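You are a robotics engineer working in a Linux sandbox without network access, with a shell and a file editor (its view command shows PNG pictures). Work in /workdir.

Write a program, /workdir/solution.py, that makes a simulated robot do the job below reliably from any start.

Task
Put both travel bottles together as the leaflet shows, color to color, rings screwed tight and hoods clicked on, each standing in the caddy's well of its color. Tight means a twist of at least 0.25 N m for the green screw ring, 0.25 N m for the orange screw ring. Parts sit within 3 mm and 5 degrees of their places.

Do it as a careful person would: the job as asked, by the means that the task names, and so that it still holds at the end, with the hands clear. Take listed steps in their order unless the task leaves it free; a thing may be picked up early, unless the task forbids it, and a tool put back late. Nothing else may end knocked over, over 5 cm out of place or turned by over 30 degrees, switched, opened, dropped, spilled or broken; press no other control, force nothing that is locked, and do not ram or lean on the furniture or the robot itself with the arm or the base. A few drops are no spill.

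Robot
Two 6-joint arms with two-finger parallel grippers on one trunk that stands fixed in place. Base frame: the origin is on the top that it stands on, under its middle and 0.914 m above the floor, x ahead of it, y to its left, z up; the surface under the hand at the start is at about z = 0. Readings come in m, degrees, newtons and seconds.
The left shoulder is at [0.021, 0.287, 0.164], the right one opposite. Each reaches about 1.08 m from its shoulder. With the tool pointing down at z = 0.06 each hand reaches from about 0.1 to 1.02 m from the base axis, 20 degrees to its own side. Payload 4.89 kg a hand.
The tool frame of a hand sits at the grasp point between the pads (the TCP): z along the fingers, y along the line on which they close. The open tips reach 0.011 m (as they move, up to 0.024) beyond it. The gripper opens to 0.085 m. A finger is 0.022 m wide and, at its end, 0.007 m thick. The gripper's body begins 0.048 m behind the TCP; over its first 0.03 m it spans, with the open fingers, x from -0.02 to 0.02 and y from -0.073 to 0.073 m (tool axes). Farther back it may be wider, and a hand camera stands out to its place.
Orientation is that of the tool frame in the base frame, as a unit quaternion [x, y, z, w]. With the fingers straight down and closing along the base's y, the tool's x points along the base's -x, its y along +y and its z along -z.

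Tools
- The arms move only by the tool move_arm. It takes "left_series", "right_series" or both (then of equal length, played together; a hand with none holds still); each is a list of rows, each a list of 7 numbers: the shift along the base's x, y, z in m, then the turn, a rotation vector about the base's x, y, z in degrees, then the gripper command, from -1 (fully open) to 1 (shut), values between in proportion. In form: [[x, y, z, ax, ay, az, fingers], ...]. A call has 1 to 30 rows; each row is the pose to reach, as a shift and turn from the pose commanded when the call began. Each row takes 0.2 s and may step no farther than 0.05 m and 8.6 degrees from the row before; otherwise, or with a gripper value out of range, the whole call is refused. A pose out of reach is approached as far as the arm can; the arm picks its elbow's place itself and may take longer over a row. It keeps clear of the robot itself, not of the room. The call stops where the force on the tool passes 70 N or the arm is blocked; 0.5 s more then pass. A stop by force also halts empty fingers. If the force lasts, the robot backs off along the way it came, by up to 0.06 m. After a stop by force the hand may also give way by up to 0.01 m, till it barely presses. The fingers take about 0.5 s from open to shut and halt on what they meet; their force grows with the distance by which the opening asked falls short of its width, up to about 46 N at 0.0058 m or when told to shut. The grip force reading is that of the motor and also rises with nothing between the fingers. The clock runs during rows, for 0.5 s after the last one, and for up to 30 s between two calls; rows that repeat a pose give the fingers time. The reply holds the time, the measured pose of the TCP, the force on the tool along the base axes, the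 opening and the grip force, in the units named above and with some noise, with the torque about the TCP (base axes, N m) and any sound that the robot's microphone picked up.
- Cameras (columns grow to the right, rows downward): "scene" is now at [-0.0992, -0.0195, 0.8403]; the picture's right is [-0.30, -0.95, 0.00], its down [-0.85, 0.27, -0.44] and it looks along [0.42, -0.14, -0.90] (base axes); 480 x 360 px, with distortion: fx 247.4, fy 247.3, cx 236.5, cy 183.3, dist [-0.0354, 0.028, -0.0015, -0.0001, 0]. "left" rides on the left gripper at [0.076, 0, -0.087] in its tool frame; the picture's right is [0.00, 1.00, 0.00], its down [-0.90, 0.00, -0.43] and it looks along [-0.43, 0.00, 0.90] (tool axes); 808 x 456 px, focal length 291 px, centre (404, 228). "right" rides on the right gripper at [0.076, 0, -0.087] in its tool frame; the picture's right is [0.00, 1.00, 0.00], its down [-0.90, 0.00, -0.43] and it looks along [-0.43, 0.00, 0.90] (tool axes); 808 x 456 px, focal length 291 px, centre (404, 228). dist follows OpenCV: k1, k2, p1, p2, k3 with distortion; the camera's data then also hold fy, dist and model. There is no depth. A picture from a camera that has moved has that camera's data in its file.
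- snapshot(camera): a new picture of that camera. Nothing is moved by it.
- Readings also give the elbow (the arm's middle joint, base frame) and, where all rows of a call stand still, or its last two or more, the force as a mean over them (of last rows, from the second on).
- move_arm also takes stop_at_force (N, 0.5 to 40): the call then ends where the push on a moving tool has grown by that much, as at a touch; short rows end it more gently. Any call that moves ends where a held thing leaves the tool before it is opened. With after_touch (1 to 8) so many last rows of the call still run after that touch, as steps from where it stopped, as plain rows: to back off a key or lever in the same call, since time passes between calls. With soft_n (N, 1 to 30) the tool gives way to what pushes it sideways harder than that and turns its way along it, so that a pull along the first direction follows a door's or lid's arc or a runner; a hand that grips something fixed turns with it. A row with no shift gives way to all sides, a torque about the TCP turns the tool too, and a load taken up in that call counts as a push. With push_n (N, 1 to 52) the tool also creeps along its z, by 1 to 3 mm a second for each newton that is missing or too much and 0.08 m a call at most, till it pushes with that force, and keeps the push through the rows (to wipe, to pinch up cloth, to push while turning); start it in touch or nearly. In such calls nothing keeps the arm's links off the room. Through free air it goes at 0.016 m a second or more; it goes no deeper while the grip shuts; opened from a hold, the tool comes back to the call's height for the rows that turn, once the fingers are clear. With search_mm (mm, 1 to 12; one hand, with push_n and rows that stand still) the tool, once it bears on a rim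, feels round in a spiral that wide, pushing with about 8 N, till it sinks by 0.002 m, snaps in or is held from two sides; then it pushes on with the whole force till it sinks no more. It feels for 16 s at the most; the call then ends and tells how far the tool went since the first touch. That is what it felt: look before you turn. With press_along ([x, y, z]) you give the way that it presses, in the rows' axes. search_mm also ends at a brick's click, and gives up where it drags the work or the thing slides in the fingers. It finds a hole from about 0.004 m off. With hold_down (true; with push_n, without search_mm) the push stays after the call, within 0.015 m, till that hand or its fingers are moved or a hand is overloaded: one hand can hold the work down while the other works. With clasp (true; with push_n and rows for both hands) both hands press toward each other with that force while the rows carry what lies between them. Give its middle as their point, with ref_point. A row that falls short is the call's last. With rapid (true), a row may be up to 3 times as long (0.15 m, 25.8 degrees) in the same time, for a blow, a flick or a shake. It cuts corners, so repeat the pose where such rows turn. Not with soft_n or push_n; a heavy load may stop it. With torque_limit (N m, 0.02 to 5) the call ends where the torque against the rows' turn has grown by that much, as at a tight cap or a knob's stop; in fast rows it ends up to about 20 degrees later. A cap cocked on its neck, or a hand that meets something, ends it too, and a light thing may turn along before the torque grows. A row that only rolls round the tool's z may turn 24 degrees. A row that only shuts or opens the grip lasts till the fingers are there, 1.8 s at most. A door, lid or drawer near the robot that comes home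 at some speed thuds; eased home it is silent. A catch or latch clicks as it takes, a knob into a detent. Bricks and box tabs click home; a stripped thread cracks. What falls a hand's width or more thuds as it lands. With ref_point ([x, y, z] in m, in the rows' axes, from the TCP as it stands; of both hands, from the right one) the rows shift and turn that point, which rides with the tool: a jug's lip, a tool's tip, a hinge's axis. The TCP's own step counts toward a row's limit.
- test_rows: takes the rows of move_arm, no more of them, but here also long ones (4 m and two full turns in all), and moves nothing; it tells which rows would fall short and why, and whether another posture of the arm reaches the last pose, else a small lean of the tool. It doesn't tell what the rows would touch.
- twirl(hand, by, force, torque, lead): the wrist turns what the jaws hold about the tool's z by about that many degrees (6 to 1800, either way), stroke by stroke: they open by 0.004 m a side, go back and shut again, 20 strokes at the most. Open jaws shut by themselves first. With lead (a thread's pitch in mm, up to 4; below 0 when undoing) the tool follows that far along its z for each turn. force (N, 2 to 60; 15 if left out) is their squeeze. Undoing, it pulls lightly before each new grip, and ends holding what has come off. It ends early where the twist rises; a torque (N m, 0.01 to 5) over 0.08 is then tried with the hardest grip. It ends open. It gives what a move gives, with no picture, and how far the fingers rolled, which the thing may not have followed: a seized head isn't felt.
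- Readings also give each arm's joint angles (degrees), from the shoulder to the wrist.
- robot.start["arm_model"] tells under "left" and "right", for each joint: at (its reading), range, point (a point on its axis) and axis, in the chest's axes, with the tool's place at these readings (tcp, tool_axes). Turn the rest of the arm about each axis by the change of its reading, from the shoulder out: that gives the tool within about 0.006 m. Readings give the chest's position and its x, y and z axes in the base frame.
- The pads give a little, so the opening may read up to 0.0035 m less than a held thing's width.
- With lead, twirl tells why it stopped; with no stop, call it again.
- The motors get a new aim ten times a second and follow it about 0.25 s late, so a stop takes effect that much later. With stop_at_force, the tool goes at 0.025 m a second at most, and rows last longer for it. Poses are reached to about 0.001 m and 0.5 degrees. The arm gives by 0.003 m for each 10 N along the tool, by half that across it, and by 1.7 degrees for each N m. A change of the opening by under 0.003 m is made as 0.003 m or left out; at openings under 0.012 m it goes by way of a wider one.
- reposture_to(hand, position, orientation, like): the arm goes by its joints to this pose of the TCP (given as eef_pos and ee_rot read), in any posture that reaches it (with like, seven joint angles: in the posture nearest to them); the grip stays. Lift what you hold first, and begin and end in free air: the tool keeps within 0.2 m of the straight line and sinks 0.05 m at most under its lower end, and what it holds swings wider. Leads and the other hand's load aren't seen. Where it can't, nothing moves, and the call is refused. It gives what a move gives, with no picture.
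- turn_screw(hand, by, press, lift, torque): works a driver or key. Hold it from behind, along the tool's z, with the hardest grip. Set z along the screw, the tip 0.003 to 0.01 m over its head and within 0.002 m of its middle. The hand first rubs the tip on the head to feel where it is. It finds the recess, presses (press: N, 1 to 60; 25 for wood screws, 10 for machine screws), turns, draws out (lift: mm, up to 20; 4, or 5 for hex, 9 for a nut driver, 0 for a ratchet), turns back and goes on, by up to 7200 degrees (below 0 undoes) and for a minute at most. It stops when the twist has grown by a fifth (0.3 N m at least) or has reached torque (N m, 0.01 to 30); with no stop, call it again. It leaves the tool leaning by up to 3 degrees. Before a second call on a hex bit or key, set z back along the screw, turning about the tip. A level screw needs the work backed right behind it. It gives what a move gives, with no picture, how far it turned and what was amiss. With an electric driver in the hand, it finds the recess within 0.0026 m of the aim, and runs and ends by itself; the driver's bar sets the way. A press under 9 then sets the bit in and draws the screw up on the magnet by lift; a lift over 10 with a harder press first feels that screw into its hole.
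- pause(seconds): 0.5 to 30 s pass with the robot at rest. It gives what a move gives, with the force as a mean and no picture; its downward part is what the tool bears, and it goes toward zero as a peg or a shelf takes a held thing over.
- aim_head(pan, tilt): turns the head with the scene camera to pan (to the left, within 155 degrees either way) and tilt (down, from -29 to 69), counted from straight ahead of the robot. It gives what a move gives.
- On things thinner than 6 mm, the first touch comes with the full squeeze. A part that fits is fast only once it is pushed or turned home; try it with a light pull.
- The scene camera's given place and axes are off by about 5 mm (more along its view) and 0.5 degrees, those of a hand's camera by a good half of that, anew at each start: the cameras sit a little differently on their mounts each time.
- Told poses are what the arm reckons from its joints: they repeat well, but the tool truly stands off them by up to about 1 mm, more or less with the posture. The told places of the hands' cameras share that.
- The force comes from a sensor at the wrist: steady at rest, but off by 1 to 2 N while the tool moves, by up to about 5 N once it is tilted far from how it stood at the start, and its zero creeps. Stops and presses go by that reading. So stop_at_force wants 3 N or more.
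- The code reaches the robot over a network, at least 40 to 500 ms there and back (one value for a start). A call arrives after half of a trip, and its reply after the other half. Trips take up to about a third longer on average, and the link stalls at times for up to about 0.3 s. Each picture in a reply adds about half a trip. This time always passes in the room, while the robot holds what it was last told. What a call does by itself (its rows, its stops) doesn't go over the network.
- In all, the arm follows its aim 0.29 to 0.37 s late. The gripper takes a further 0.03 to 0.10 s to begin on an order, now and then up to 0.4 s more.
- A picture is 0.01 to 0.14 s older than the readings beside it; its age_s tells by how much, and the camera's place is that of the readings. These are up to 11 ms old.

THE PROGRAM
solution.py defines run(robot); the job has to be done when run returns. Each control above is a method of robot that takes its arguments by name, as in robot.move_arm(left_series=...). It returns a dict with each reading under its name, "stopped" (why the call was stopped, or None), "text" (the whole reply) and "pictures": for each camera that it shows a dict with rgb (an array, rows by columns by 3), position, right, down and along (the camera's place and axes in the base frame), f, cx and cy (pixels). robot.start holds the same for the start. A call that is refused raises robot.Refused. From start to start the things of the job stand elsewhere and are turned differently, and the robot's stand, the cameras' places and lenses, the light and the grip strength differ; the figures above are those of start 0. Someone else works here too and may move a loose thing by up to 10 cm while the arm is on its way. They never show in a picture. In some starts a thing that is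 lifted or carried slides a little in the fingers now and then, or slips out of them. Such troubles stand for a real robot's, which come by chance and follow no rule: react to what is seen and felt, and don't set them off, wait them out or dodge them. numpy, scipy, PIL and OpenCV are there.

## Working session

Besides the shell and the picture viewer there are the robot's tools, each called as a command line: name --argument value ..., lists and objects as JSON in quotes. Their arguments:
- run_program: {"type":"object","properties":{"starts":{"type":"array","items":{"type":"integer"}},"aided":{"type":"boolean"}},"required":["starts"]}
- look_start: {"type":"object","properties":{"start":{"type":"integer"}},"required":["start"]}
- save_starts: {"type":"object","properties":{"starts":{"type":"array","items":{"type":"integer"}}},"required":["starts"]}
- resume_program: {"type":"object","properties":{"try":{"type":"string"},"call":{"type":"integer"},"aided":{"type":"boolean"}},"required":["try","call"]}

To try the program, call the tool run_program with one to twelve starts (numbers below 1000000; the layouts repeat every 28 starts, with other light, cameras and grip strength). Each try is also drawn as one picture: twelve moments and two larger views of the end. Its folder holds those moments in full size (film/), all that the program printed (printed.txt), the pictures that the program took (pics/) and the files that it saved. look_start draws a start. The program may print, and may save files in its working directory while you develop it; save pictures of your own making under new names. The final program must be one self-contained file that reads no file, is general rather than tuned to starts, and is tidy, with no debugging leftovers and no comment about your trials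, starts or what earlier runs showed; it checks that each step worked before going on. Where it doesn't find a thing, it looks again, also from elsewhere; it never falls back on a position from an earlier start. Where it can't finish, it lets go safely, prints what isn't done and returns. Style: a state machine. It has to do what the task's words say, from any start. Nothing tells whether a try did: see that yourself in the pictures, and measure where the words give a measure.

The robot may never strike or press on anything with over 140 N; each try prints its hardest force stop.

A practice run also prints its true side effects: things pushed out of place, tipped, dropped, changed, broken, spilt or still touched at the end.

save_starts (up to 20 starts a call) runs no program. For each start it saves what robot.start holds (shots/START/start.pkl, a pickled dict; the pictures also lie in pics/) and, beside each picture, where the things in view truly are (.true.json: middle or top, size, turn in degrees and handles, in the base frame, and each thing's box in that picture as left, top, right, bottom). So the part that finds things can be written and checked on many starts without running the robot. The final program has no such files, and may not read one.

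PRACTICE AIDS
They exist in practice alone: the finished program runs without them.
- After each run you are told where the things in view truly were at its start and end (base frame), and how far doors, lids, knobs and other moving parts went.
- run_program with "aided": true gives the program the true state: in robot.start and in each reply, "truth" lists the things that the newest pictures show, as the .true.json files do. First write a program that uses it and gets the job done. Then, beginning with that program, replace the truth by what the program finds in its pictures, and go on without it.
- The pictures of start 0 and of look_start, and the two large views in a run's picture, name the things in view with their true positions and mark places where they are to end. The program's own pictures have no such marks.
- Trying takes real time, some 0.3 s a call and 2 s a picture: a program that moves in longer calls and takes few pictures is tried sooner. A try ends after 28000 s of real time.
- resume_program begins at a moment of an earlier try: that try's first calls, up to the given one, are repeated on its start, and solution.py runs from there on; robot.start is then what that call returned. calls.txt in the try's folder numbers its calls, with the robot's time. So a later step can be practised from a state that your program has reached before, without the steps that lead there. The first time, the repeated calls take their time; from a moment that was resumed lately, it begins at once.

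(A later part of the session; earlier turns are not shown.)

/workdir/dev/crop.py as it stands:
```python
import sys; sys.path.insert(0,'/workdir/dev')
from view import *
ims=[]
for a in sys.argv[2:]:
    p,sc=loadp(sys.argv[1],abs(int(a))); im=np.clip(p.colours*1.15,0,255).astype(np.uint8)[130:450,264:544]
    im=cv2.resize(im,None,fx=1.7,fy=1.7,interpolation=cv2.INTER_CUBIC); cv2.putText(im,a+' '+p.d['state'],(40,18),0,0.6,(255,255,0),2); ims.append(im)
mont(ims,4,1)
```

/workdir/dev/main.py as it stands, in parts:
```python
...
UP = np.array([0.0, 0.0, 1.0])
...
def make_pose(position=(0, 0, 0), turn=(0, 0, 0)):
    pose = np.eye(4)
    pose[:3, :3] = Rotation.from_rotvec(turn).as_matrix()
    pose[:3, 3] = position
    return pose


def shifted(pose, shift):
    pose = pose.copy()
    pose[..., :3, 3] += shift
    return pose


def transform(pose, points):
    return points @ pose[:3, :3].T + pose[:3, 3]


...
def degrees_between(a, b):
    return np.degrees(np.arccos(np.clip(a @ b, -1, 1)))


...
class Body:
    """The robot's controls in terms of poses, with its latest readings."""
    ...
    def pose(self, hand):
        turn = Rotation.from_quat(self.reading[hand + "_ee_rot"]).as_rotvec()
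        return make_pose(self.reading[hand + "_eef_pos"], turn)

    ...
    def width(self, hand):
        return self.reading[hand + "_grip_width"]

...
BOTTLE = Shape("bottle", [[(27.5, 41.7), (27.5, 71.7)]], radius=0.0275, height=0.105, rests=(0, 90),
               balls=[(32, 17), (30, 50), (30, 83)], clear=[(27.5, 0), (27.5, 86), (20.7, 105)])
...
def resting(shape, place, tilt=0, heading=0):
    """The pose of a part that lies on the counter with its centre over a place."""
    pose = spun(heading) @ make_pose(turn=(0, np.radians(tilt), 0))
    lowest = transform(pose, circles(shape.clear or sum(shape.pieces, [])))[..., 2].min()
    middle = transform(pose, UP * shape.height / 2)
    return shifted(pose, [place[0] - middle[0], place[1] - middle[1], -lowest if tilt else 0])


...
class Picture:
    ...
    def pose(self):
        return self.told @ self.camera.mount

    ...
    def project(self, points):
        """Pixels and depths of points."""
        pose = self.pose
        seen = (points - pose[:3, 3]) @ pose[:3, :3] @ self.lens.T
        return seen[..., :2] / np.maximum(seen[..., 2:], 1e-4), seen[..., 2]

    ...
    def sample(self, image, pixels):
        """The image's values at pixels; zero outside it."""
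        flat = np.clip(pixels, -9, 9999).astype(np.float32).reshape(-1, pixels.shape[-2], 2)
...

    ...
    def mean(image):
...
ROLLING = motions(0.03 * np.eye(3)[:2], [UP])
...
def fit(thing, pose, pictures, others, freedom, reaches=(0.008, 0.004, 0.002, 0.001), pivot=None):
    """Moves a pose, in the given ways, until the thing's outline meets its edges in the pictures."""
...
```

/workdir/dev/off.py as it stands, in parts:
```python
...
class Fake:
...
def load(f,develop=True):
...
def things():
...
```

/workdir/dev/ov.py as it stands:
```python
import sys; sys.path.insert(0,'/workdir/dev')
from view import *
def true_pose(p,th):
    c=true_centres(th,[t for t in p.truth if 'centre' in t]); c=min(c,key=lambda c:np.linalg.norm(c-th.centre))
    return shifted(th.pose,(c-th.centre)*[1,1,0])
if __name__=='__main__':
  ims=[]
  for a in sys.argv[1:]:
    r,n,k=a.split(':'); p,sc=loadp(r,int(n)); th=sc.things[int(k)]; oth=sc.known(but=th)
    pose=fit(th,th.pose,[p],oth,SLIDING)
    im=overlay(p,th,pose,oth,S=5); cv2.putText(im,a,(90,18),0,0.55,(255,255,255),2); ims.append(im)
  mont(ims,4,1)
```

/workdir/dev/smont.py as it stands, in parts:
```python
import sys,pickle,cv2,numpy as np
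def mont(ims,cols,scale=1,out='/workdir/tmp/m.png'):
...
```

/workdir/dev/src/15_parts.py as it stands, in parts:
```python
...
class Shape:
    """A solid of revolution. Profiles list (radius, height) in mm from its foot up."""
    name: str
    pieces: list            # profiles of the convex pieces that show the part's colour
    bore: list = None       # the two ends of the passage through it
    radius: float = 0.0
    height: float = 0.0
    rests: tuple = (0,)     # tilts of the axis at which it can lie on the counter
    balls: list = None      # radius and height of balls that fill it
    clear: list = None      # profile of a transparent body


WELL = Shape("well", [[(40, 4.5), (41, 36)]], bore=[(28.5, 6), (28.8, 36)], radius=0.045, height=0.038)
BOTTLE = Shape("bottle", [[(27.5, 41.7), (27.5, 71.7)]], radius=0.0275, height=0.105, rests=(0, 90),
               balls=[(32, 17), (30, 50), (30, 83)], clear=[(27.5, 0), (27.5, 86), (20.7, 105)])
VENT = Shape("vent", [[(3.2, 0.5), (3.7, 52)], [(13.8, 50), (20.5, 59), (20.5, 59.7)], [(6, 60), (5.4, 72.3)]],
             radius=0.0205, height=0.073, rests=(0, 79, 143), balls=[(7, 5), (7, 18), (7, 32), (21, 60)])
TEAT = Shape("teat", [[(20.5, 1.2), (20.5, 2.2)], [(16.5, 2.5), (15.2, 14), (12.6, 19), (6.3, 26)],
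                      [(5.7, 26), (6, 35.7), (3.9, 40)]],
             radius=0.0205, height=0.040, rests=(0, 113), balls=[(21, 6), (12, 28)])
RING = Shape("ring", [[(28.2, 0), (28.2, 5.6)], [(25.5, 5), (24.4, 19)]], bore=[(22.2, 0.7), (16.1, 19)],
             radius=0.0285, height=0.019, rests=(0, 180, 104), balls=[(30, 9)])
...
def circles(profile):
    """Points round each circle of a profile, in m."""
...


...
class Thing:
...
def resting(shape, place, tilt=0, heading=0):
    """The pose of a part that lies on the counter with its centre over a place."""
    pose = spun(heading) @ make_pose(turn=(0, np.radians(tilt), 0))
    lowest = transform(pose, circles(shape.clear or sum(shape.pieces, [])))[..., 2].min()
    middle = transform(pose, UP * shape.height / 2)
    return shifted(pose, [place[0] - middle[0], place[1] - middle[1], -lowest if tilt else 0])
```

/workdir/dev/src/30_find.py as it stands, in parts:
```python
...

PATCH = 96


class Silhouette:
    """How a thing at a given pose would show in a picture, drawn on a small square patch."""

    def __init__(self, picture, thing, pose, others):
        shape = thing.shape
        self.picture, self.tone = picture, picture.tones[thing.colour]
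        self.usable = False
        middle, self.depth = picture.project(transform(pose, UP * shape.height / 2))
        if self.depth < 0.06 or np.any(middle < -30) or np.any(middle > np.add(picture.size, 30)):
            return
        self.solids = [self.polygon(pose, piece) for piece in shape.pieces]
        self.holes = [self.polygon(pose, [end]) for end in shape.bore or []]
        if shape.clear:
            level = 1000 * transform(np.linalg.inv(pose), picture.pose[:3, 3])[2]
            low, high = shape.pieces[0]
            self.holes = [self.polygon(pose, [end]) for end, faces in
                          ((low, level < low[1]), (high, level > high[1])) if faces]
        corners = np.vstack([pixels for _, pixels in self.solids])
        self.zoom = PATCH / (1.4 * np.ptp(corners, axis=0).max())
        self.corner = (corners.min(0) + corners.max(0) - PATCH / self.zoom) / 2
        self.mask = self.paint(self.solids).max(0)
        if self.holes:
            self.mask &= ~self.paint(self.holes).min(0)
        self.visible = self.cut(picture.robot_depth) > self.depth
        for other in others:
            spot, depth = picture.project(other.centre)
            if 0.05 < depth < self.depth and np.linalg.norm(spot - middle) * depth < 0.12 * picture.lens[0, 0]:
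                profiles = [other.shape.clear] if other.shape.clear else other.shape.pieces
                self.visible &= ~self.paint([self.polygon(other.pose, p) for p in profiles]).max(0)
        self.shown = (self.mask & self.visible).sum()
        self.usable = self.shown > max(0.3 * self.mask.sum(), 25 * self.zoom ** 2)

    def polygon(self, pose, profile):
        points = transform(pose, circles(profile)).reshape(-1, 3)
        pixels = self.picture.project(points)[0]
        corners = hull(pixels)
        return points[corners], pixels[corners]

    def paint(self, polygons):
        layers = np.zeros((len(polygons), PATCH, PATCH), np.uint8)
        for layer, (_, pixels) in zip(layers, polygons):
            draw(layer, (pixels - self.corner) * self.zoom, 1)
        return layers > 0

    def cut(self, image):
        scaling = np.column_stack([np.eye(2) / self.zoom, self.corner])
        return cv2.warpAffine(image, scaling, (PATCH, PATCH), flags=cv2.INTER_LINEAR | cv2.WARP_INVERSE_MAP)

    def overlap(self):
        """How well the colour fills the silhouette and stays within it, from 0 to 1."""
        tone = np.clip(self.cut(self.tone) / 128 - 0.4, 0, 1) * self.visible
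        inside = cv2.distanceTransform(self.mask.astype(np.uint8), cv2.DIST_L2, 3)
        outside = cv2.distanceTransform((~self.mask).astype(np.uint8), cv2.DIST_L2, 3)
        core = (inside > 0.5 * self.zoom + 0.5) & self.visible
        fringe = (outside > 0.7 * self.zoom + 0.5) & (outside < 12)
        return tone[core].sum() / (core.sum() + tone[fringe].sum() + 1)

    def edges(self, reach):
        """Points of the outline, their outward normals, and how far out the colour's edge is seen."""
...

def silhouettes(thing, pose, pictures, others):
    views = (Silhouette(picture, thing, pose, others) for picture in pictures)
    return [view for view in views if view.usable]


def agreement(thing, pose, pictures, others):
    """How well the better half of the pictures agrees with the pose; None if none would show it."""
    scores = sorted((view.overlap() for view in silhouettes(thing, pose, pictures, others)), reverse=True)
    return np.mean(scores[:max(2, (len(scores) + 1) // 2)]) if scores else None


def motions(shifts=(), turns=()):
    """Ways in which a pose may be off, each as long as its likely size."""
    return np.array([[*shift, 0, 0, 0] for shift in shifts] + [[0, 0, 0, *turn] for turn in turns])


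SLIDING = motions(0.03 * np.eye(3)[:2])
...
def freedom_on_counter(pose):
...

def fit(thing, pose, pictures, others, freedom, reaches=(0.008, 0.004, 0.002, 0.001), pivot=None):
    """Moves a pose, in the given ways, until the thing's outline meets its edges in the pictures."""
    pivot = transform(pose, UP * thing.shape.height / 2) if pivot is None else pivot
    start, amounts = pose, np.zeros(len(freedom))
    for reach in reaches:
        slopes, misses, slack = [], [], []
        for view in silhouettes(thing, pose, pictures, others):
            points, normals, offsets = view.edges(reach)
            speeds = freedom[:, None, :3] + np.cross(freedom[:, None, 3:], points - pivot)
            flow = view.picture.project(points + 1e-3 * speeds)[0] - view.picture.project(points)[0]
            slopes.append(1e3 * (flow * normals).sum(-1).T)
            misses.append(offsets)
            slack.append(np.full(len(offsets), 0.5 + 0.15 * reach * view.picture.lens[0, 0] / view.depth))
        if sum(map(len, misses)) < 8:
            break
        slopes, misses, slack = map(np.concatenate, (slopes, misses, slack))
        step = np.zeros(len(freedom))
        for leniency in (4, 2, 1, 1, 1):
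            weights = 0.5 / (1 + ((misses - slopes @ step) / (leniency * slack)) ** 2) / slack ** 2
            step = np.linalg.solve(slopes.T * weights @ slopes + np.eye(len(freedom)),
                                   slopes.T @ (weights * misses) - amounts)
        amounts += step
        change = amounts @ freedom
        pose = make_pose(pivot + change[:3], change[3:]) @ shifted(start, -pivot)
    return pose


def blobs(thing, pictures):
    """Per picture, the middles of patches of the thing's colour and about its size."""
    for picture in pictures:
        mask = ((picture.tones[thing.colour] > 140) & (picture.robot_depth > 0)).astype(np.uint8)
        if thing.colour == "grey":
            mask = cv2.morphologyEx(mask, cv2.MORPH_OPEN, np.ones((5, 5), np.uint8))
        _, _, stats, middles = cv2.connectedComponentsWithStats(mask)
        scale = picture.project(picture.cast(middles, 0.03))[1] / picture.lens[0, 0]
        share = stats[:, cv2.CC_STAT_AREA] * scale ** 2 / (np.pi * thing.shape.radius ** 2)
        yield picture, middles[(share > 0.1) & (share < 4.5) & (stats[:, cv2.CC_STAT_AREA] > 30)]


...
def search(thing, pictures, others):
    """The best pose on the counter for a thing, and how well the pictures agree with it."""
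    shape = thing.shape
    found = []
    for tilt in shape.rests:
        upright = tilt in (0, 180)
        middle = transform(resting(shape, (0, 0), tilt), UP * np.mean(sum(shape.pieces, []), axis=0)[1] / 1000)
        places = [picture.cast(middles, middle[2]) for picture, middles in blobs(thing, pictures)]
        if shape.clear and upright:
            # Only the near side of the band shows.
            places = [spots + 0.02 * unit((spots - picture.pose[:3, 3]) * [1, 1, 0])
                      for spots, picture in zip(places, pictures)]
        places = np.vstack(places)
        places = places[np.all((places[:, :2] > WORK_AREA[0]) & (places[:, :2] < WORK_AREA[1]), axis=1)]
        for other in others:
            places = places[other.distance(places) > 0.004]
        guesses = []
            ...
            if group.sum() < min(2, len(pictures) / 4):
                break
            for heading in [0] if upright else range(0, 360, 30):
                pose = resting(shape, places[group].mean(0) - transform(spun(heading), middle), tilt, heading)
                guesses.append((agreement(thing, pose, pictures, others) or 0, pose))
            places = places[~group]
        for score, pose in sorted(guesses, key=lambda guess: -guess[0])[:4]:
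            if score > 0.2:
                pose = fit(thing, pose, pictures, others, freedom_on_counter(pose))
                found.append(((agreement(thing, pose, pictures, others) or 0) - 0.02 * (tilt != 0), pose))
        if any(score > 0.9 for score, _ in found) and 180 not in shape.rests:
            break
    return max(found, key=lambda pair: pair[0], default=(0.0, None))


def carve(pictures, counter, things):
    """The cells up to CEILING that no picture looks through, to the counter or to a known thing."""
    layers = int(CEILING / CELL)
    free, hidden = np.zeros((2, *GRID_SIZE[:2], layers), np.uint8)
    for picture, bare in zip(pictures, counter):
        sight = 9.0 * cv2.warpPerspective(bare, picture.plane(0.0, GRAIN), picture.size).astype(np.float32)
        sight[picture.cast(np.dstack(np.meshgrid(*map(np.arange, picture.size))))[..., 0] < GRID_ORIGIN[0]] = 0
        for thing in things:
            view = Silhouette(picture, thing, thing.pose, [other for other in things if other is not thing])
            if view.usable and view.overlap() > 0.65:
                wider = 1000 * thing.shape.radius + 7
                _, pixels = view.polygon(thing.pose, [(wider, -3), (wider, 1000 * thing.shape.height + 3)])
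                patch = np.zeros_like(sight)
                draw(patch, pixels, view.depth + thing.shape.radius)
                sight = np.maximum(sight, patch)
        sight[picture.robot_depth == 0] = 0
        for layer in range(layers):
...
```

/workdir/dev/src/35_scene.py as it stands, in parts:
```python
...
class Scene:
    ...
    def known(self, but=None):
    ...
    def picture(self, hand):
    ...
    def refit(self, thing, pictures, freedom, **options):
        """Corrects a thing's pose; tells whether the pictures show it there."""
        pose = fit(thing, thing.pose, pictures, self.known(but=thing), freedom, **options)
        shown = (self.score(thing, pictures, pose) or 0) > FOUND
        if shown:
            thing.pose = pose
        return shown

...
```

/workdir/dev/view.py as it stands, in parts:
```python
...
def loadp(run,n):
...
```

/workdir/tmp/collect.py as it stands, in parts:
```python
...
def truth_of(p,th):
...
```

```bash
cd /workdir && cat > tmp/t25.py <<'EOF'
import sys,re; sys.path.insert(0,'/workdir/dev')
from off import *
K,F,Y,why,QQ=pickle.load(open('/workdir/tmp/guard.pkl','rb'))
def margin(a,b,M):
    if b=='trunk': return M['trunk_'+('hand' if a=='hand' else 'arm')]
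    if b[0]=='o': return M['other']
    if a=='hand' and b=='fore': return M['hf']
    if a=='hand': return M['hand']
    if a[:5]=='wrist' and b in('foot','shoulder','upper'): return M['wrist']
    return -99
for M in (dict(trunk_hand=12,trunk_arm=12,other=36,hf=32,hand=28,wrist=37),dict(trunk_hand=12,trunk_arm=22,other=62,hf=34,hand=34,wrist=42),dict(trunk_hand=12,trunk_arm=15,other=60,hf=33,hand=31,wrist=40)):
    S=F-np.array([margin(a,b,M) for a,b in K]); s=S.min(1)
    print(M,'missed',(Y&(s>0)).sum(),'needless',(~Y&(s<0)).sum())
    if M['other']>40:
      for i in np.where(Y&(s>0))[0]: print('   ',QQ[i][0],QQ[i][1].round(0),why[i][15:],[(K[k],round(F[i,k])) for k in np.argsort(S[i])[:3]])
EOF
python3 tmp/t25.py
```

```text
{'trunk_hand': 12, 'trunk_arm': 12, 'other': 36, 'hf': 32, 'hand': 28, 'wrist': 37} missed 55 needless 3272
{'trunk_hand': 12, 'trunk_arm': 22, 'other': 62, 'hf': 34, 'hand': 34, 'wrist': 42} missed 9 needless 5944
    right [ 85. -18.  97.  80.  90. -58.] eet the robot's body [(('hand', 'trunk'), 17), (('wrist3', 'trunk'), 32), (('wrist2', 'trunk'), 42)]
    left [-21.  46. 156. 236. 143.  49.] eet the robot's body [(('hand', 'fore'), 36), (('wrist1', 'foot'), 63), (('wrist2', 'shoulder'), 71)]
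    left [ 82. -15.  98.  83.  90. -69.] eet the robot's body [(('hand', 'trunk'), 20), (('wrist3', 'trunk'), 38), (('wrist2', 'trunk'), 52)]
    left [ 38.   7. 113. 123. 150.  86.] eet the robot's body [(('hand', 'fore'), 34), (('wrist3', 'fore'), 50), (('shoulder', 'trunk'), 207)]
    right [132. -15. 147.  94. 114. -27.] eet the robot's body [(('hand', 'foot'), 42), (('hand', 'shoulder'), 52), (('hand', 'fore'), 61)]
    right [ 92. -44. 148.  96. 102. 125.] eet the robot's body [(('hand', 'shoulder'), 35), (('hand', 'upper'), 45), (('hand', 'foot'), 81)]
    right [ 65.   2. 117. 177.  29. -29.] eet the other arm [(('hand', 'oupper'), 94), (('hand', 'trunk'), 65), (('wrist2', 'trunk'), 100)]
    left [-47.  -2. 159. 127. 145. 125.] eet the robot's body [(('wrist2', 'upper'), 45), (('wrist1', 'foot'), 46), (('wrist2', 'shoulder'), 49)]
    left [-141.  -44.  148.   93.  101.  -44.] eet the robot's body [(('hand', 'shoulder'), 34), (('hand', 'upper'), 44), (('hand', 'foot'), 45)]
{'trunk_hand': 12, 'trunk_arm': 15, 'other': 60, 'hf': 33, 'hand': 31, 'wrist': 40} missed 22 needless 5146
    right [ 85. -18.  97.  80.  90. -58.] eet the robot's body [(('hand', 'trunk'), 17), (('wrist3', 'trunk'), 32), (('wrist2', 'trunk'), 42)]
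    right [ -70.  -55.  122.   76.  119. -107.] eet the robot's body [(('elbow', 'trunk'), 17), (('fore', 'trunk'), 32), (('hand', 'fore'), 72)]
    right [-116.  -46.  144.   88.   79. -134.] eet the robot's body [(('hand', 'shoulder'), 32), (('hand', 'upper'), 42), (('hand', 'foot'), 89)]
    left [-126.  -46.  141.   82.   97.  -28.] eet the robot's body [(('hand', 'shoulder'), 33), (('hand', 'upper'), 42), (('hand', 'foot'), 66)]
    left [-21.  46. 156. 236. 143.  49.] eet the robot's body [(('hand', 'fore'), 36), (('wrist1', 'foot'), 63), (('wrist2', 'shoulder'), 71)]
    left [ 68.   8.  75.  91.  86. -22.] eet the other arm [(('hand', 'oupper'), 61), (('hand', 'oelbow'), 64), (('wrist3', 'oelbow'), 66)]
    left [-55.   5. 159. 203. 115.  27.] eet the robot's body [(('wrist2', 'shoulder'), 41), (('wrist2', 'upper'), 41), (('wrist1', 'foot'), 44)]
    left [  8. -52. 147.  95.  90. -70.] eet the robot's body [(('hand', 'shoulder'), 32), (('hand', 'upper'), 43), (('hand', 'foot'), 71)]
    left [ 82. -15.  98.  83.  90. -69.] eet the robot's body [(('hand', 'trunk'), 20), (('wrist3', 'trunk'), 38), (('wrist2', 'trunk'), 52)]
    left [ 38.   7. 113. 123. 150.  86.] eet the robot's body [(('hand', 'fore'), 34), (('wrist3', 'fore'), 50), (('shoulder', 'trunk'), 207)]
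    right [-28. -45. 149.  97. 103. 121.] eet the robot's body [(('hand', 'shoulder'), 32), (('hand', 'upper'), 43), (('hand', 'foot'), 76)]
    right [132. -15. 147.  94. 114. -27.] eet the robot's body [(('hand', 'foot'), 42), (('hand', 'shoulder'), 52), (('hand', 'fore'), 61)]
    right [-80. -62. 135.  69. 135. -85.] eet the robot's body [(('elbow', 'trunk'), 22), (('fore', 'trunk'), 22), (('hand', 'fore'), 45)]
    right [ 92. -44. 148.  96. 102. 125.] eet the robot's body [(('hand', 'shoulder'), 35), (('hand', 'upper'), 45), (('hand', 'foot'), 81)]
    right [ 65.   2. 117. 177.  29. -29.] eet the other arm [(('hand', 'oupper'), 94), (('hand', 'trunk'), 65), (('wrist2', 'trunk'), 100)]
    left [-47.  -2. 159. 127. 145. 125.] eet the robot's body [(('wrist2', 'upper'), 45), (('wrist1', 'foot'), 46), (('wrist2', 'shoulder'), 49)]
    left [ 21. -52. 147.  95.  90. -86.] eet the robot's body [(('hand', 'shoulder'), 31), (('hand', 'upper'), 41), (('hand', 'foot'), 90)]
    left [ -73.  -56.  121.   94.   99. -164.] eet the robot's body [(('elbow', 'trunk'), 18), (('fore', 'trunk'), 28), (('hand', 'fore'), 92)]
    left [-74. -56. 125.  69.  90.  78.] eet the robot's body [(('elbow', 'trunk'), 21), (('fore', 'trunk'), 30), (('hand', 'shoulder'), 83)]
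    left [-141.  -44.  148.   93.  101.  -44.] eet the robot's body [(('hand', 'shoulder'), 34), (('hand', 'upper'), 44), (('hand', 'foot'), 45)]
    left [-76. -58. 142.  85.  90.  26.] eet the robot's body [(('elbow', 'trunk'), 21), (('hand', 'shoulder'), 42), (('fore', 'trunk'), 27)]
    left [-76. -57. 136.  75.  45.  85.] eet the robot's body [(('elbow', 'trunk'), 21), (('fore', 'trunk'), 27), (('upper', 'trunk'), 112)]
```

```bash
cd /workdir && cat > tmp/t26.py <<'EOF'
import sys; sys.path.insert(0,'/workdir/dev'); sys.path.insert(0,'/workdir/tmp')
from view import *
from collect import truth_of
for run in sorted(glob.glob('/workdir/runs/022_*')):
    run=run.split('/')[-1]; N=len(glob.glob('/workdir/runs/%s/p*.pkl'%run)); ref=None; out=[]
    for n in range(19,N+1):
        d=pickle.load(open('/workdir/runs/%s/p%03d.pkl'%(run,n),'rb')); b=Body(Fake(d['reading'])); tool=b.pose(d['hand'])
        class P: truth=d['truth']
        k=d['held']
        if k is None:
            if d['state']=='grasp': last=(d,tool)
            ref=None; continue
        th=things()[k]; th.pose=d['poses'][k]; r=truth_of(P,th)
        if r is None: continue
        loc=transform(np.linalg.inv(tool),r[0])*1000
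        if ref is None:
            class Q: truth=last[0]['truth']
            th.pose=last[0]['poses'][k]; ref=transform(np.linalg.inv(last[1]),truth_of(Q,th)[0])*1000
        dd=loc-ref
        if np.abs(dd[[0,2]]).max()>2.2 or (r[1]['tilt'] or 0)>1: out.append('%d %s %s d%s tilt %s w %.1f'%(n,d['state'],th.shape.name,dd.round(0),r[1]['tilt'],1000*b.width(d['hand'])))
    print(run,out)
EOF
python3 tmp/t26.py; python3 dev/view.py 022_start1 -24 -25 -26 -31
```

```text
022_start0 []
022_start1 ['22 recover bottle d[  93. -103.  110.] tilt 90 w 50.1']
022_start10 []
022_start12 []
022_start19 ['37 grasp vent d[-0.  0.  1.] tilt 79 w 12.7', '38 seat vent d[-2.  1.  0.] tilt 2 w 12.7']
022_start2 []
022_start3 ['46 seat vent d[ 0. -0.  5.] tilt 0 w 12.8']
022_start4 []
022_start5 []
022_start6 ['36 grasp vent d[ 0. -0.  3.] tilt 0 w 12.8', '51 recover ring d[-14.  -9.  52.] tilt 0 w 44.8']
022_start7 []
022_start9 []
```

View /workdir/tmp/m.png

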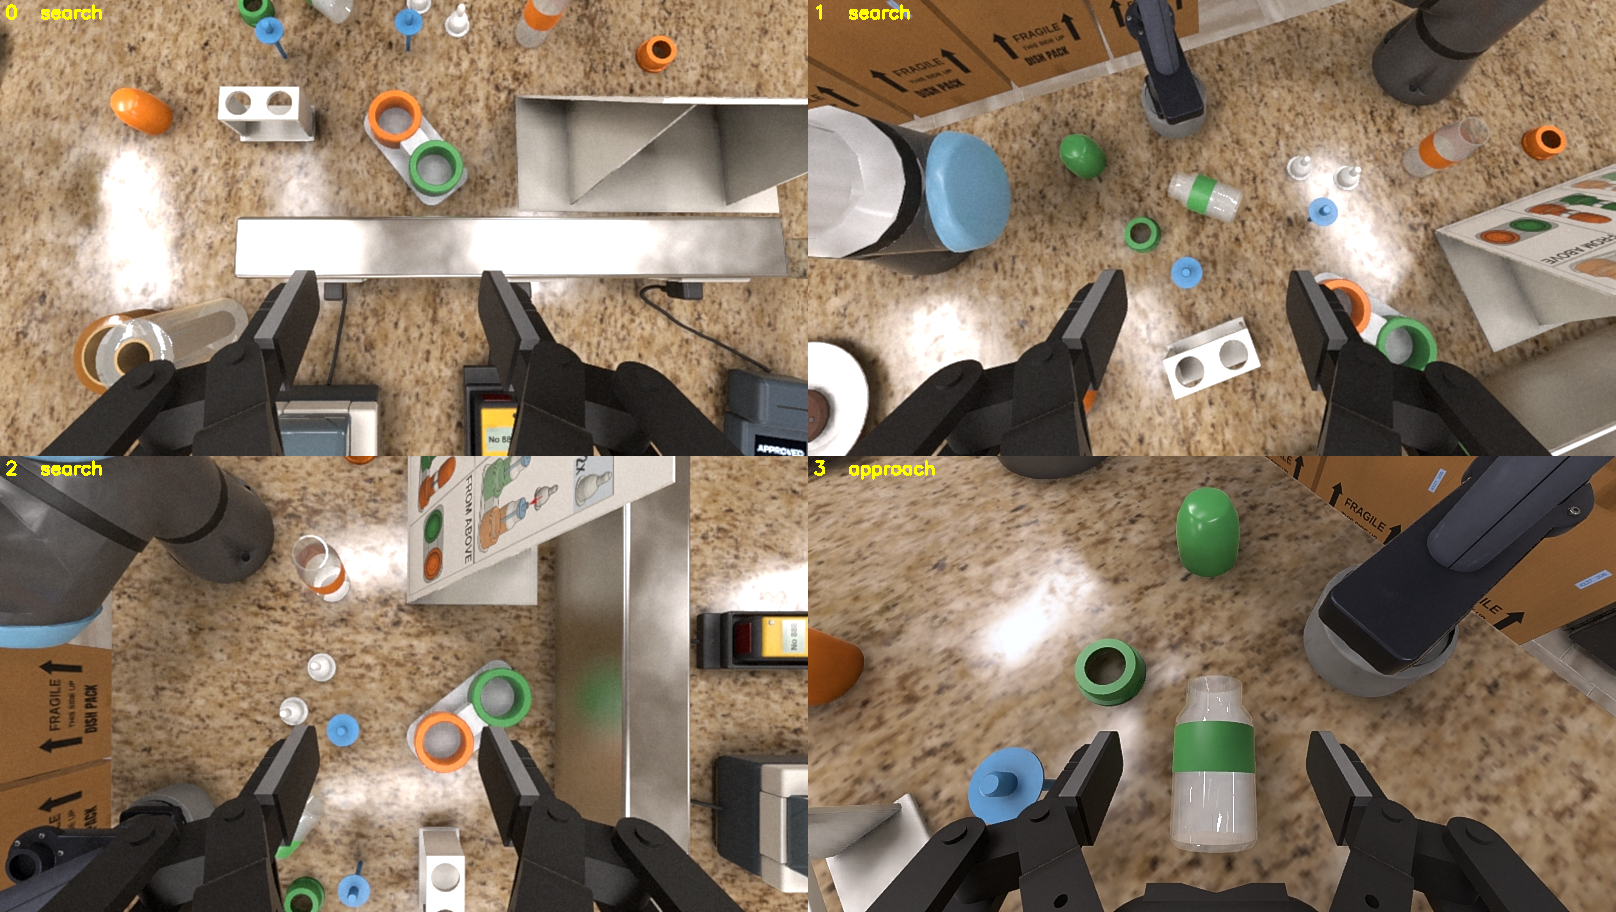

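```bash
cd /workdir && cat > tmp/t27.py <<'EOF'
import sys; sys.path.insert(0,'/workdir/dev'); sys.path.insert(0,'/workdir/tmp')
from view import *
p,sc=loadp('022_start1',31); t=[t for t in p.truth if 'green travel' in t['name']][0]; print(t)
th=sc.things[2]; print(th.pose[:3,2]); ax=-th.pose[:3,2]; pose=resting(BOTTLE,t['centre'],90,np.degrees(np.arctan2(ax[1],ax[0])))
pose=fit(th,pose,[p],[],ROLLING); ax=pose[:3,2]; print(transform(pose,UP*0.0525),ax)
side=np.cross(UP,ax); Z,R=np.mgrid[115:-10:-0.125,-35:35:0.125]
P=pose[:3,3]+Z[...,None]/1000*ax+R[...,None]/1000*side
im=p.sample(np.clip(p.colours*1.2,0,255).astype(np.uint8),p.project(P)[0]).copy(); g=p.sample(p.tones['grey'],p.project(P)[0])
for z in range(0,111,10): cv2.line(im,(0,(115-z)*8),(30,(115-z)*8),(255,255,0),1); cv2.putText(im,str(z),(0,(115-z)*8-2),0,0.4,(255,255,0),1)
for r in (-27.5,-20.7,20.7,27.5): cv2.line(im,(int((r+35)*8),0),(int((r+35)*8),60),(255,0,255),1)
mont([im,g],2)
EOF
python3 tmp/t27.py
```

```text
{'name': 'green travel bottle', 'centre': [0.164, -0.007, 0.028], 'size': [0.055, 0.055, 0.105], 'yaw': -41.0, 'tilt': 90, 'foot_top_z': [-0.01, 0.065]}
[0.6475 0.762  0.    ]
[ 0.1621 -0.0064  0.0275] [-0.6526 -0.7577  0.    ]
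```

View /workdir/tmp/m.png

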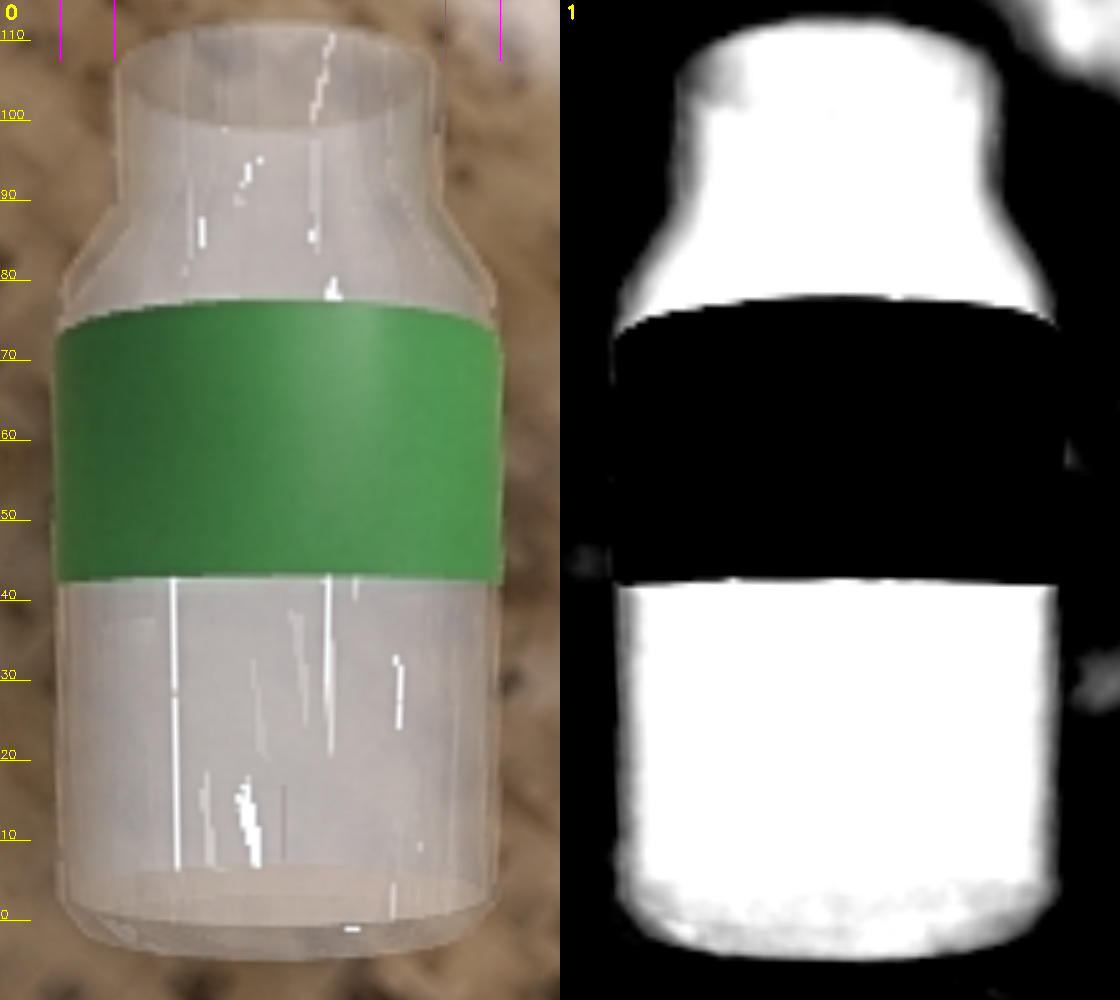

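```bash
cd /workdir && python3 - <<'EOF'
f='dev/src/15_parts.py'; s=open(f).read()
s=s.replace('''    clear: list = None      # profile of a transparent body
''','''    glass: "Shape" = None   # the transparent body under the colour

    @property
    def body(self):
        return (self.glass or self).pieces
''')
s=s.replace('''BOTTLE = Shape("bottle", [[(27.5, 41.7), (27.5, 71.7)]], radius=0.0275, height=0.105, rests=(0, 90),
               balls=[(32, 17), (30, 50), (30, 83)], clear=[(27.5, 0), (27.5, 86), (20.7, 105)])''',
'''GLASS = Shape("glass", [[(27.5, 0), (27.5, 79), (20.5, 90)], [(20.5, 90), (20.5, 105)]], height=0.105)
BOTTLE = Shape("bottle", [[(27.5, 41.7), (27.5, 71.7)]], radius=0.0275, height=0.105, rests=(0, 90),
               balls=[(32, 17), (30, 50), (30, 83)], glass=GLASS)''')
s=s.replace("circles(shape.clear or sum(shape.pieces, []))","circles(sum(shape.body, []))")
open(f,'w').write(s)

f='dev/src/30_find.py'; s=open(f).read()
a=s.index('class Silhouette'); b=s.index('    def polygon(')
s=s[:a]+'''class Silhouette:
    """How a thing at a given pose would show in a picture, drawn on a small square patch."""

    def __init__(self, picture, thing, pose, others):
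        shape = thing.shape
        self.picture, self.tone = picture, picture.tones[thing.colour]
        self.usable = False
        middle, self.depth = picture.project(transform(pose, UP * shape.height / 2))
        if self.depth < 0.06 or np.any(middle < -30) or np.any(middle > np.add(picture.size, 30)):
            return
        self.solids = [self.polygon(pose, piece) for piece in shape.pieces]
        self.holes = [self.polygon(pose, [end]) for end in shape.bore or []]
        corners = np.vstack([pixels for _, pixels in self.solids])
        self.zoom = PATCH / (1.4 * np.ptp(corners, axis=0).max())
        self.corner = (corners.min(0) + corners.max(0) - PATCH / self.zoom) / 2
        self.mask = self.paint(self.solids).max(0)
        self.doubtful = np.zeros_like(self.mask)    # where the colour may show for another reason
        if shape.glass:
            # The band's outside shows well, its inside only dimly.
            level = 1000 * transform(np.linalg.inv(pose), picture.pose[:3, 3])[2]
            low, high = shape.pieces[0]
            ends = [self.polygon(pose, [end]) for end in (low, high)]
            self.holes = [end for end, faces in zip(ends, (level < low[1], level > high[1])) if faces]
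            self.doubtful = self.mask & ~self.paint(ends).min(0)
        if self.holes:
            self.mask = self.mask & ~self.paint(self.holes).min(0)
        self.visible = self.cut(picture.robot_depth) > self.depth
        for other in others:
            spot, depth = picture.project(other.centre)
            near = np.linalg.norm(spot - middle) * min(depth, self.depth) < 0.12 * picture.lens[0, 0]
            if other is not thing and depth > 0.05 and near:
                if depth < self.depth:
                    self.visible &= ~self.cover(other.pose, other.shape.body)
                elif other.colour == thing.colour:
                    self.doubtful |= self.cover(other.pose, other.shape.pieces)
        self.shown = (self.mask & self.visible).sum()
        self.usable = self.shown > max(0.25 * self.mask.sum(), 25 * self.zoom ** 2)

    def cover(self, pose, profiles):
        return self.paint([self.polygon(pose, profile) for profile in profiles]).max(0)

'''+s[b:]
s=s.replace('''(outside < 12)
''','''(outside < 12) & ~self.doubtful
''')
a=s.index('def silhouettes('); b=s.index('def motions(')
s=s[:a]+'''def silhouettes(thing, pose, pictures, others):
    views = (Silhouette(picture, thing, pose, others) for picture in pictures)
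    return [view for view in views if view.usable]


def agreement(thing, pose, pictures, others):
    """How well the better half of the pictures agrees with the pose; None if none would show it."""
    scores = sorted((view.overlap() for view in silhouettes(thing, pose, pictures, others)), reverse=True)
    return np.mean(scores[:max(2, (len(scores) + 1) // 2)]) if scores else None


'''+s[b:]
a=s.index('def fit('); b=s.index('def blobs(')
s=s[:a]+'''def fit(parts, pictures, others, freedom, reaches=(0.008, 0.004, 0.002, 0.001), pivot=None):
    """The motion, made up of the given ways, that brings the parts' outlines onto their edges."""
    pivot = parts[0].centre if pivot is None else pivot
    motion, amounts = np.eye(4), np.zeros(len(freedom))
    for reach in reaches:
        slopes, misses, slack = [], [], []
        for view in (view for part in parts for view in silhouettes(part, motion @ part.pose, pictures, others)):
            points, normals, offsets = view.edges(reach)
            speeds = freedom[:, None, :3] + np.cross(freedom[:, None, 3:], points - pivot)
            flow = view.picture.project(points + 1e-3 * speeds)[0] - view.picture.project(points)[0]
            slopes.append(1e3 * (flow * normals).sum(-1).T)
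            misses.append(offsets)
            slack.append(np.full(len(offsets), 0.5 + 0.15 * reach * view.picture.lens[0, 0] / view.depth))
        if sum(map(len, misses)) < 8:
            break
        slopes, misses, slack = map(np.concatenate, (slopes, misses, slack))
        step = np.zeros(len(freedom))
        for leniency in (4, 2, 1, 1, 1):
            weights = EDGE_WEIGHT / (1 + ((misses - slopes @ step) / (leniency * slack)) ** 2) / slack ** 2
            step = np.linalg.solve(slopes.T * weights @ slopes + np.eye(len(freedom)),
                                   slopes.T @ (weights * misses) - amounts)
        amounts += step
        change = amounts @ freedom
        motion = make_pose(pivot + change[:3], change[3:]) @ make_pose(-pivot)
    return motion


'''+s[b:]
s=s.replace("PATCH = 96\n","PATCH = 96\nEDGE_WEIGHT = 0.1\n")
s=s.replace("if shape.clear and upright","if shape.glass and upright")
s=s.replace("pose = fit(thing, pose, pictures, others, freedom_on_counter(pose))","pose = fit([Thing(shape, thing.colour, pose)], pictures, others, freedom_on_counter(pose)) @ pose")
s=s.replace("Silhouette(picture, thing, thing.pose, [other for other in things if other is not thing])","Silhouette(picture, thing, thing.pose, things)")
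open(f,'w').write(s)
f='dev/src/35_scene.py'; s=open(f).read()
s=s.replace("pose = fit(thing, thing.pose, pictures, self.known(but=thing), freedom, **options)","pose = fit([thing], pictures, self.known(), freedom, **options) @ thing.pose")
open(f,'w').write(s)
EOF
python3 dev/build.py dev/tail_log.py
sed -i 's/pose=fit(th,th.pose,\[p\],oth,SLIDING)/pose=fit([th],[p],oth,SLIDING)@th.pose/' dev/ov.py
cat > tmp/t28.py <<'EOF'
"""Scores and errors of close-up fits, against the truth (less each hand's offset in that picture's start)."""
import sys; sys.path.insert(0,'/workdir/dev'); sys.path.insert(0,'/workdir/tmp')
from view import *
from collect import truth_of
import collections
R=collections.defaultdict(list); rng=np.random.default_rng(0)
for run in sorted(glob.glob('/workdir/runs/%s*'%sys.argv[1])):
    run=run.split('/')[-1]; N=len(glob.glob('/workdir/runs/%s/p*.pkl'%run))
    for n in range(19,N+1):
        p,sc=loadp(run,n); st=p.d['state']
        if st in('search','survey','recover'): continue
        for th in sc.known():
            r=truth_of(p,th)
            if r is not None and np.linalg.norm(r[0]-th.centre)<0.009: th.pose=shifted(th.pose,r[0]-th.centre)
        tool=p.tool; x,y,z=tool[:3,:3].T; loc=lambda v:1000*v@tool[:3,:3]; known=sc.known(); tag='%s:%d'%(run[9:],n)
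        def rec(key,th,m,extra=0):
            pose=m@th.pose; R[key].append((tag,agreement(th,pose,[p],known) or -1,loc(transform(m,th.centre)-th.centre),degrees_between(pose[:3,2],th.pose[:3,2])))
        if sc.held:
            th=sc.held; rec(('held',th.shape.name),th,fit([th],[p],known,motions([0.003*x,0.001*y,0.003*z],[0.06*y,0.005*x]),pivot=tool[:3,3]+0.01*z))
        tip=tool[:3,3]+z*(0.08 if st in('approach','verify') else 0)
        if st in('approach','grasp','verify') and not sc.held:
            loose=[t for t in sc.loose() if t.pose is not None]
            th=min(loose,key=lambda t:np.linalg.norm(t.centre-(tip if st!='verify' else tool[:3,3]-0.08*UP)))
            r=truth_of(p,th)
            if r is not None and np.linalg.norm(r[0]-th.centre)<0.002: rec((st,th.shape.name),th,fit([th],[p],known,freedom_on_counter(th.pose),**(dict(reaches=(0.004,0.002,0.001)) if st=='verify' else {})))
        if st in('seat','verify','screw','press'):
            stack=min(sc.stacks.values(),key=lambda s:np.linalg.norm((s[0].centre-tool[:3,3])[:2]))
            parts=[t for t in stack if t.shape is not TEAT and not(t.shape is VENT and t is not stack[-1]) and not (t.shape is RING and t is not stack[-1])]
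            m=fit(parts,[p],known,SLIDING); V=[v for t in parts for v in silhouettes(t,m@t.pose,[p],known)]
            w=[v.shown/v.zoom**2 for v in V]
            R['stack '+st,stack[-1].shape.name].append((tag,np.average([v.overlap() for v in V],weights=w) if V else -1,1000*(p.tool[:3,:3].T@m[:3,3]),0))
for k in sorted(R):
    v=R[k]; s=np.array([a[1] for a in v]); e=np.array([a[2] for a in v]); t=np.array([a[3] for a in v]); o=np.argsort(s); w=np.argmax(np.linalg.norm(e,axis=1))
    print('%-14s %-7s n%2d score %s (%s %s) mean %s sd %s max %.1f (%s) tilt %.1f max %.1f'%(*k,len(v),np.percentile(s,[0,10,50]).round(2),v[o[0]][0],v[o[1]][0],e.mean(0).round(1),e.std(0).round(1),np.linalg.norm(e[w]),v[w][0],t.mean(),t.max()))
EOF
time python3 tmp/t28.py 022
```

```text
approach       bottle  n23 score [-1.    0.22  0.68] (1:40 6:24) mean [ 0.7 -0.3 -0. ] sd [0.9 1.1 0.1] max 2.8 (3:33) tilt 0.0 max 0.0
approach       hood    n16 score [0.91 0.92 0.94] (19:64 5:62) mean [ 0.5 -0.   0.1] sd [0.7 1.  0.2] max 2.1 (12:63) tilt 0.0 max 0.0
approach       ring    n17 score [0.85 0.86 0.88] (7:57 3:65) mean [ 0.5  0.2 -0. ] sd [1.2 0.8 0.3] max 2.5 (12:49) tilt 0.0 max 0.0
approach       teat    n20 score [0.65 0.72 0.84] (10:44 9:39) mean [ 0.2 -0.2 -0.1] sd [1.1 1.  0.3] max 2.5 (10:39) tilt 0.0 max 0.0
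approach       vent    n29 score [0.93 0.99 1.  ] (19:35 0:34) mean [ 0.4 -0.1 -0. ] sd [1.3 0.9 0.1] max 2.7 (5:33) tilt 0.0 max 0.5
grasp          bottle  n24 score [-1.    0.5   0.81] (6:25 5:19) mean [ 0.8 -0.3 -0. ] sd [0.9 1.2 0.2] max 2.7 (3:34) tilt 0.0 max 0.0
grasp          hood    n16 score [0.78 0.83 0.86] (5:70 3:80) mean [ 1.1 -0.   0.3] sd [0.8 1.  0.3] max 2.7 (3:80) tilt 0.0 max 0.0
grasp          ring    n17 score [0.78 0.81 0.85] (3:59 5:49) mean [0.7 0.2 0.1] sd [1.3 0.8 0.3] max 2.9 (6:61) tilt 0.0 max 0.0
grasp          teat    n19 score [0.67 0.77 0.87] (9:40 10:40) mean [ 0.4 -0.2 -0.2] sd [1.1 1.1 0.4] max 3.0 (12:45) tilt 0.0 max 0.0
grasp          vent    n21 score [0.9  0.92 0.95] (0:35 3:44) mean [-0.1 -0.2 -0. ] sd [1.  1.  0.1] max 2.7 (5:34) tilt 0.1 max 1.1
held           bottle  n47 score [-1.    0.48  0.85] (6:26 6:27) mean [ 0.6 -0.3 -0.3] sd [0.8 0.9 0.6] max 2.5 (12:26) tilt 0.4 max 0.9
held           hood    n32 score [0.78 0.83 0.89] (5:71 19:83) mean [-0.8 -0.2  1.9] sd [1.3 1.1 1.3] max 5.7 (3:75) tilt 1.3 max 4.2
held           ring    n32 score [0.8  0.82 0.88] (12:59 6:63) mean [0.4 0.2 0.3] sd [1.1 0.8 0.6] max 2.5 (3:67) tilt 0.7 max 2.0
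held           teat    n38 score [0.67 0.7  0.82] (4:41 0:47) mean [ 0.1 -0.1  0.9] sd [1.4 0.9 1.2] max 4.3 (5:46) tilt 1.2 max 3.3
held           vent    n42 score [0.78 0.79 0.86] (9:32 3:45) mean [ 0.1 -0.1  0.1] sd [1.2 0.9 0.5] max 3.1 (5:36) tilt 0.3 max 1.3
stack press    hood    n32 score [0.86 0.89 0.91] (5:68 19:69) mean [ 0.8 -0.1  0. ] sd [0.9 1.1 0. ] max 2.7 (5:67) tilt 0.0 max 0.0
stack screw    ring    n32 score [0.82 0.84 0.87] (5:54 7:63) mean [ 0.4  0.  -0. ] sd [1.  0.9 0. ] max 2.3 (5:53) tilt 0.0 max 0.0
stack seat     bottle  n21 score [-1.    0.82  0.86] (19:38 0:37) mean [ 0.1 -0.1 -0. ] sd [0.9 1.  0.1] max 2.3 (9:37) tilt 0.0 max 0.0
stack seat     ring    n16 score [-1.   -0.07  0.9 ] (3:75 6:77) mean [ 0.3 -0.   0.1] sd [0.8 0.9 0.1] max 1.9 (4:73) tilt 0.0 max 0.0
stack seat     teat    n16 score [-1.   -1.    0.84] (6:70 7:53) mean [0.2 0.2 0. ] sd [1.  0.9 0.2] max 2.4 (5:58) tilt 0.0 max 0.0
stack seat     vent    n19 score [0.83 0.85 0.92] (4:47 12:47) mean [ 0.4 -0.1 -0.1] sd [0.9 0.8 0.2] max 2.3 (19:43) tilt 0.0 max 0.0
stack seat     well    n23 score [-1.    0.78  0.85] (6:27 2:22) mean [ 0.4 -0.5 -0. ] sd [0.6 0.9 0.2] max 1.8 (0:22) tilt 0.0 max 0.0
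stack verify   bottle  n21 score [-1.    0.81  0.85] (19:39 0:38) mean [ 0.1 -0.1 -0. ] sd [0.9 1.  0.1] max 2.2 (9:38) tilt 0.0 max 0.0
stack verify   ring    n16 score [-1.   -0.1   0.87] (3:76 6:78) mean [ 0.2 -0.   0.1] sd [0.9 0.9 0.1] max 1.9 (5:66) tilt 0.0 max 0.0
stack verify   teat    n16 score [-1.    0.79  0.87] (6:71 7:61) mean [0.1 0.2 0. ] sd [1.2 1.  0.3] max 2.9 (5:59) tilt 0.0 max 0.0
stack verify   vent    n19 score [0.76 0.79 0.86] (7:49 4:48) mean [ 0.6 -0.1 -0.1] sd [0.9 0.8 0.3] max 2.3 (19:44) tilt 0.0 max 0.0
stack verify   well    n23 score [0.74 0.83 0.88] (2:23 0:23) mean [-1.2 -0.5 -0. ] sd [1.6 0.9 0.2] max 3.5 (9:28) tilt 0.0 max 0.0
verify         bottle  n23 score [-1.    0.72  0.88] (6:28 5:22) mean [ 0.7 -0.3 -0. ] sd [0.8 1.  0.2] max 2.5 (5:27) tilt 0.0 max 0.0
verify         hood    n16 score [0.88 0.92 0.95] (19:68 3:76) mean [ 0.8 -0.1  0.2] sd [0.8 1.  0.2] max 2.5 (5:66) tilt 0.0 max 0.0
verify         ring    n16 score [0.82 0.84 0.91] (19:54 10:53) mean [0.3 0.3 0.1] sd [1.2 1.  0.3] max 2.5 (5:52) tilt 0.0 max 0.0
verify         teat    n19 score [0.61 0.61 0.67] (9:43 0:48) mean [ 0.3 -0.3 -0.1] sd [0.9 0.9 0.2] max 2.1 (0:43) tilt 0.0 max 0.0
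verify         vent    n21 score [0.98 1.   1.  ] (0:38 19:39) mean [ 0.  -0.1  0. ] sd [1.1 1.  0.3] max 2.4 (5:37) tilt 0.0 max 0.0
real	0m26.872s
user	0m25.597s
sys	0m1.032s
```

```bash
cd /workdir && python3 dev/crop.py 022_start4 38 42 43 48 52 53 55 60 66 67 69 76
```

```text
(no output)
```

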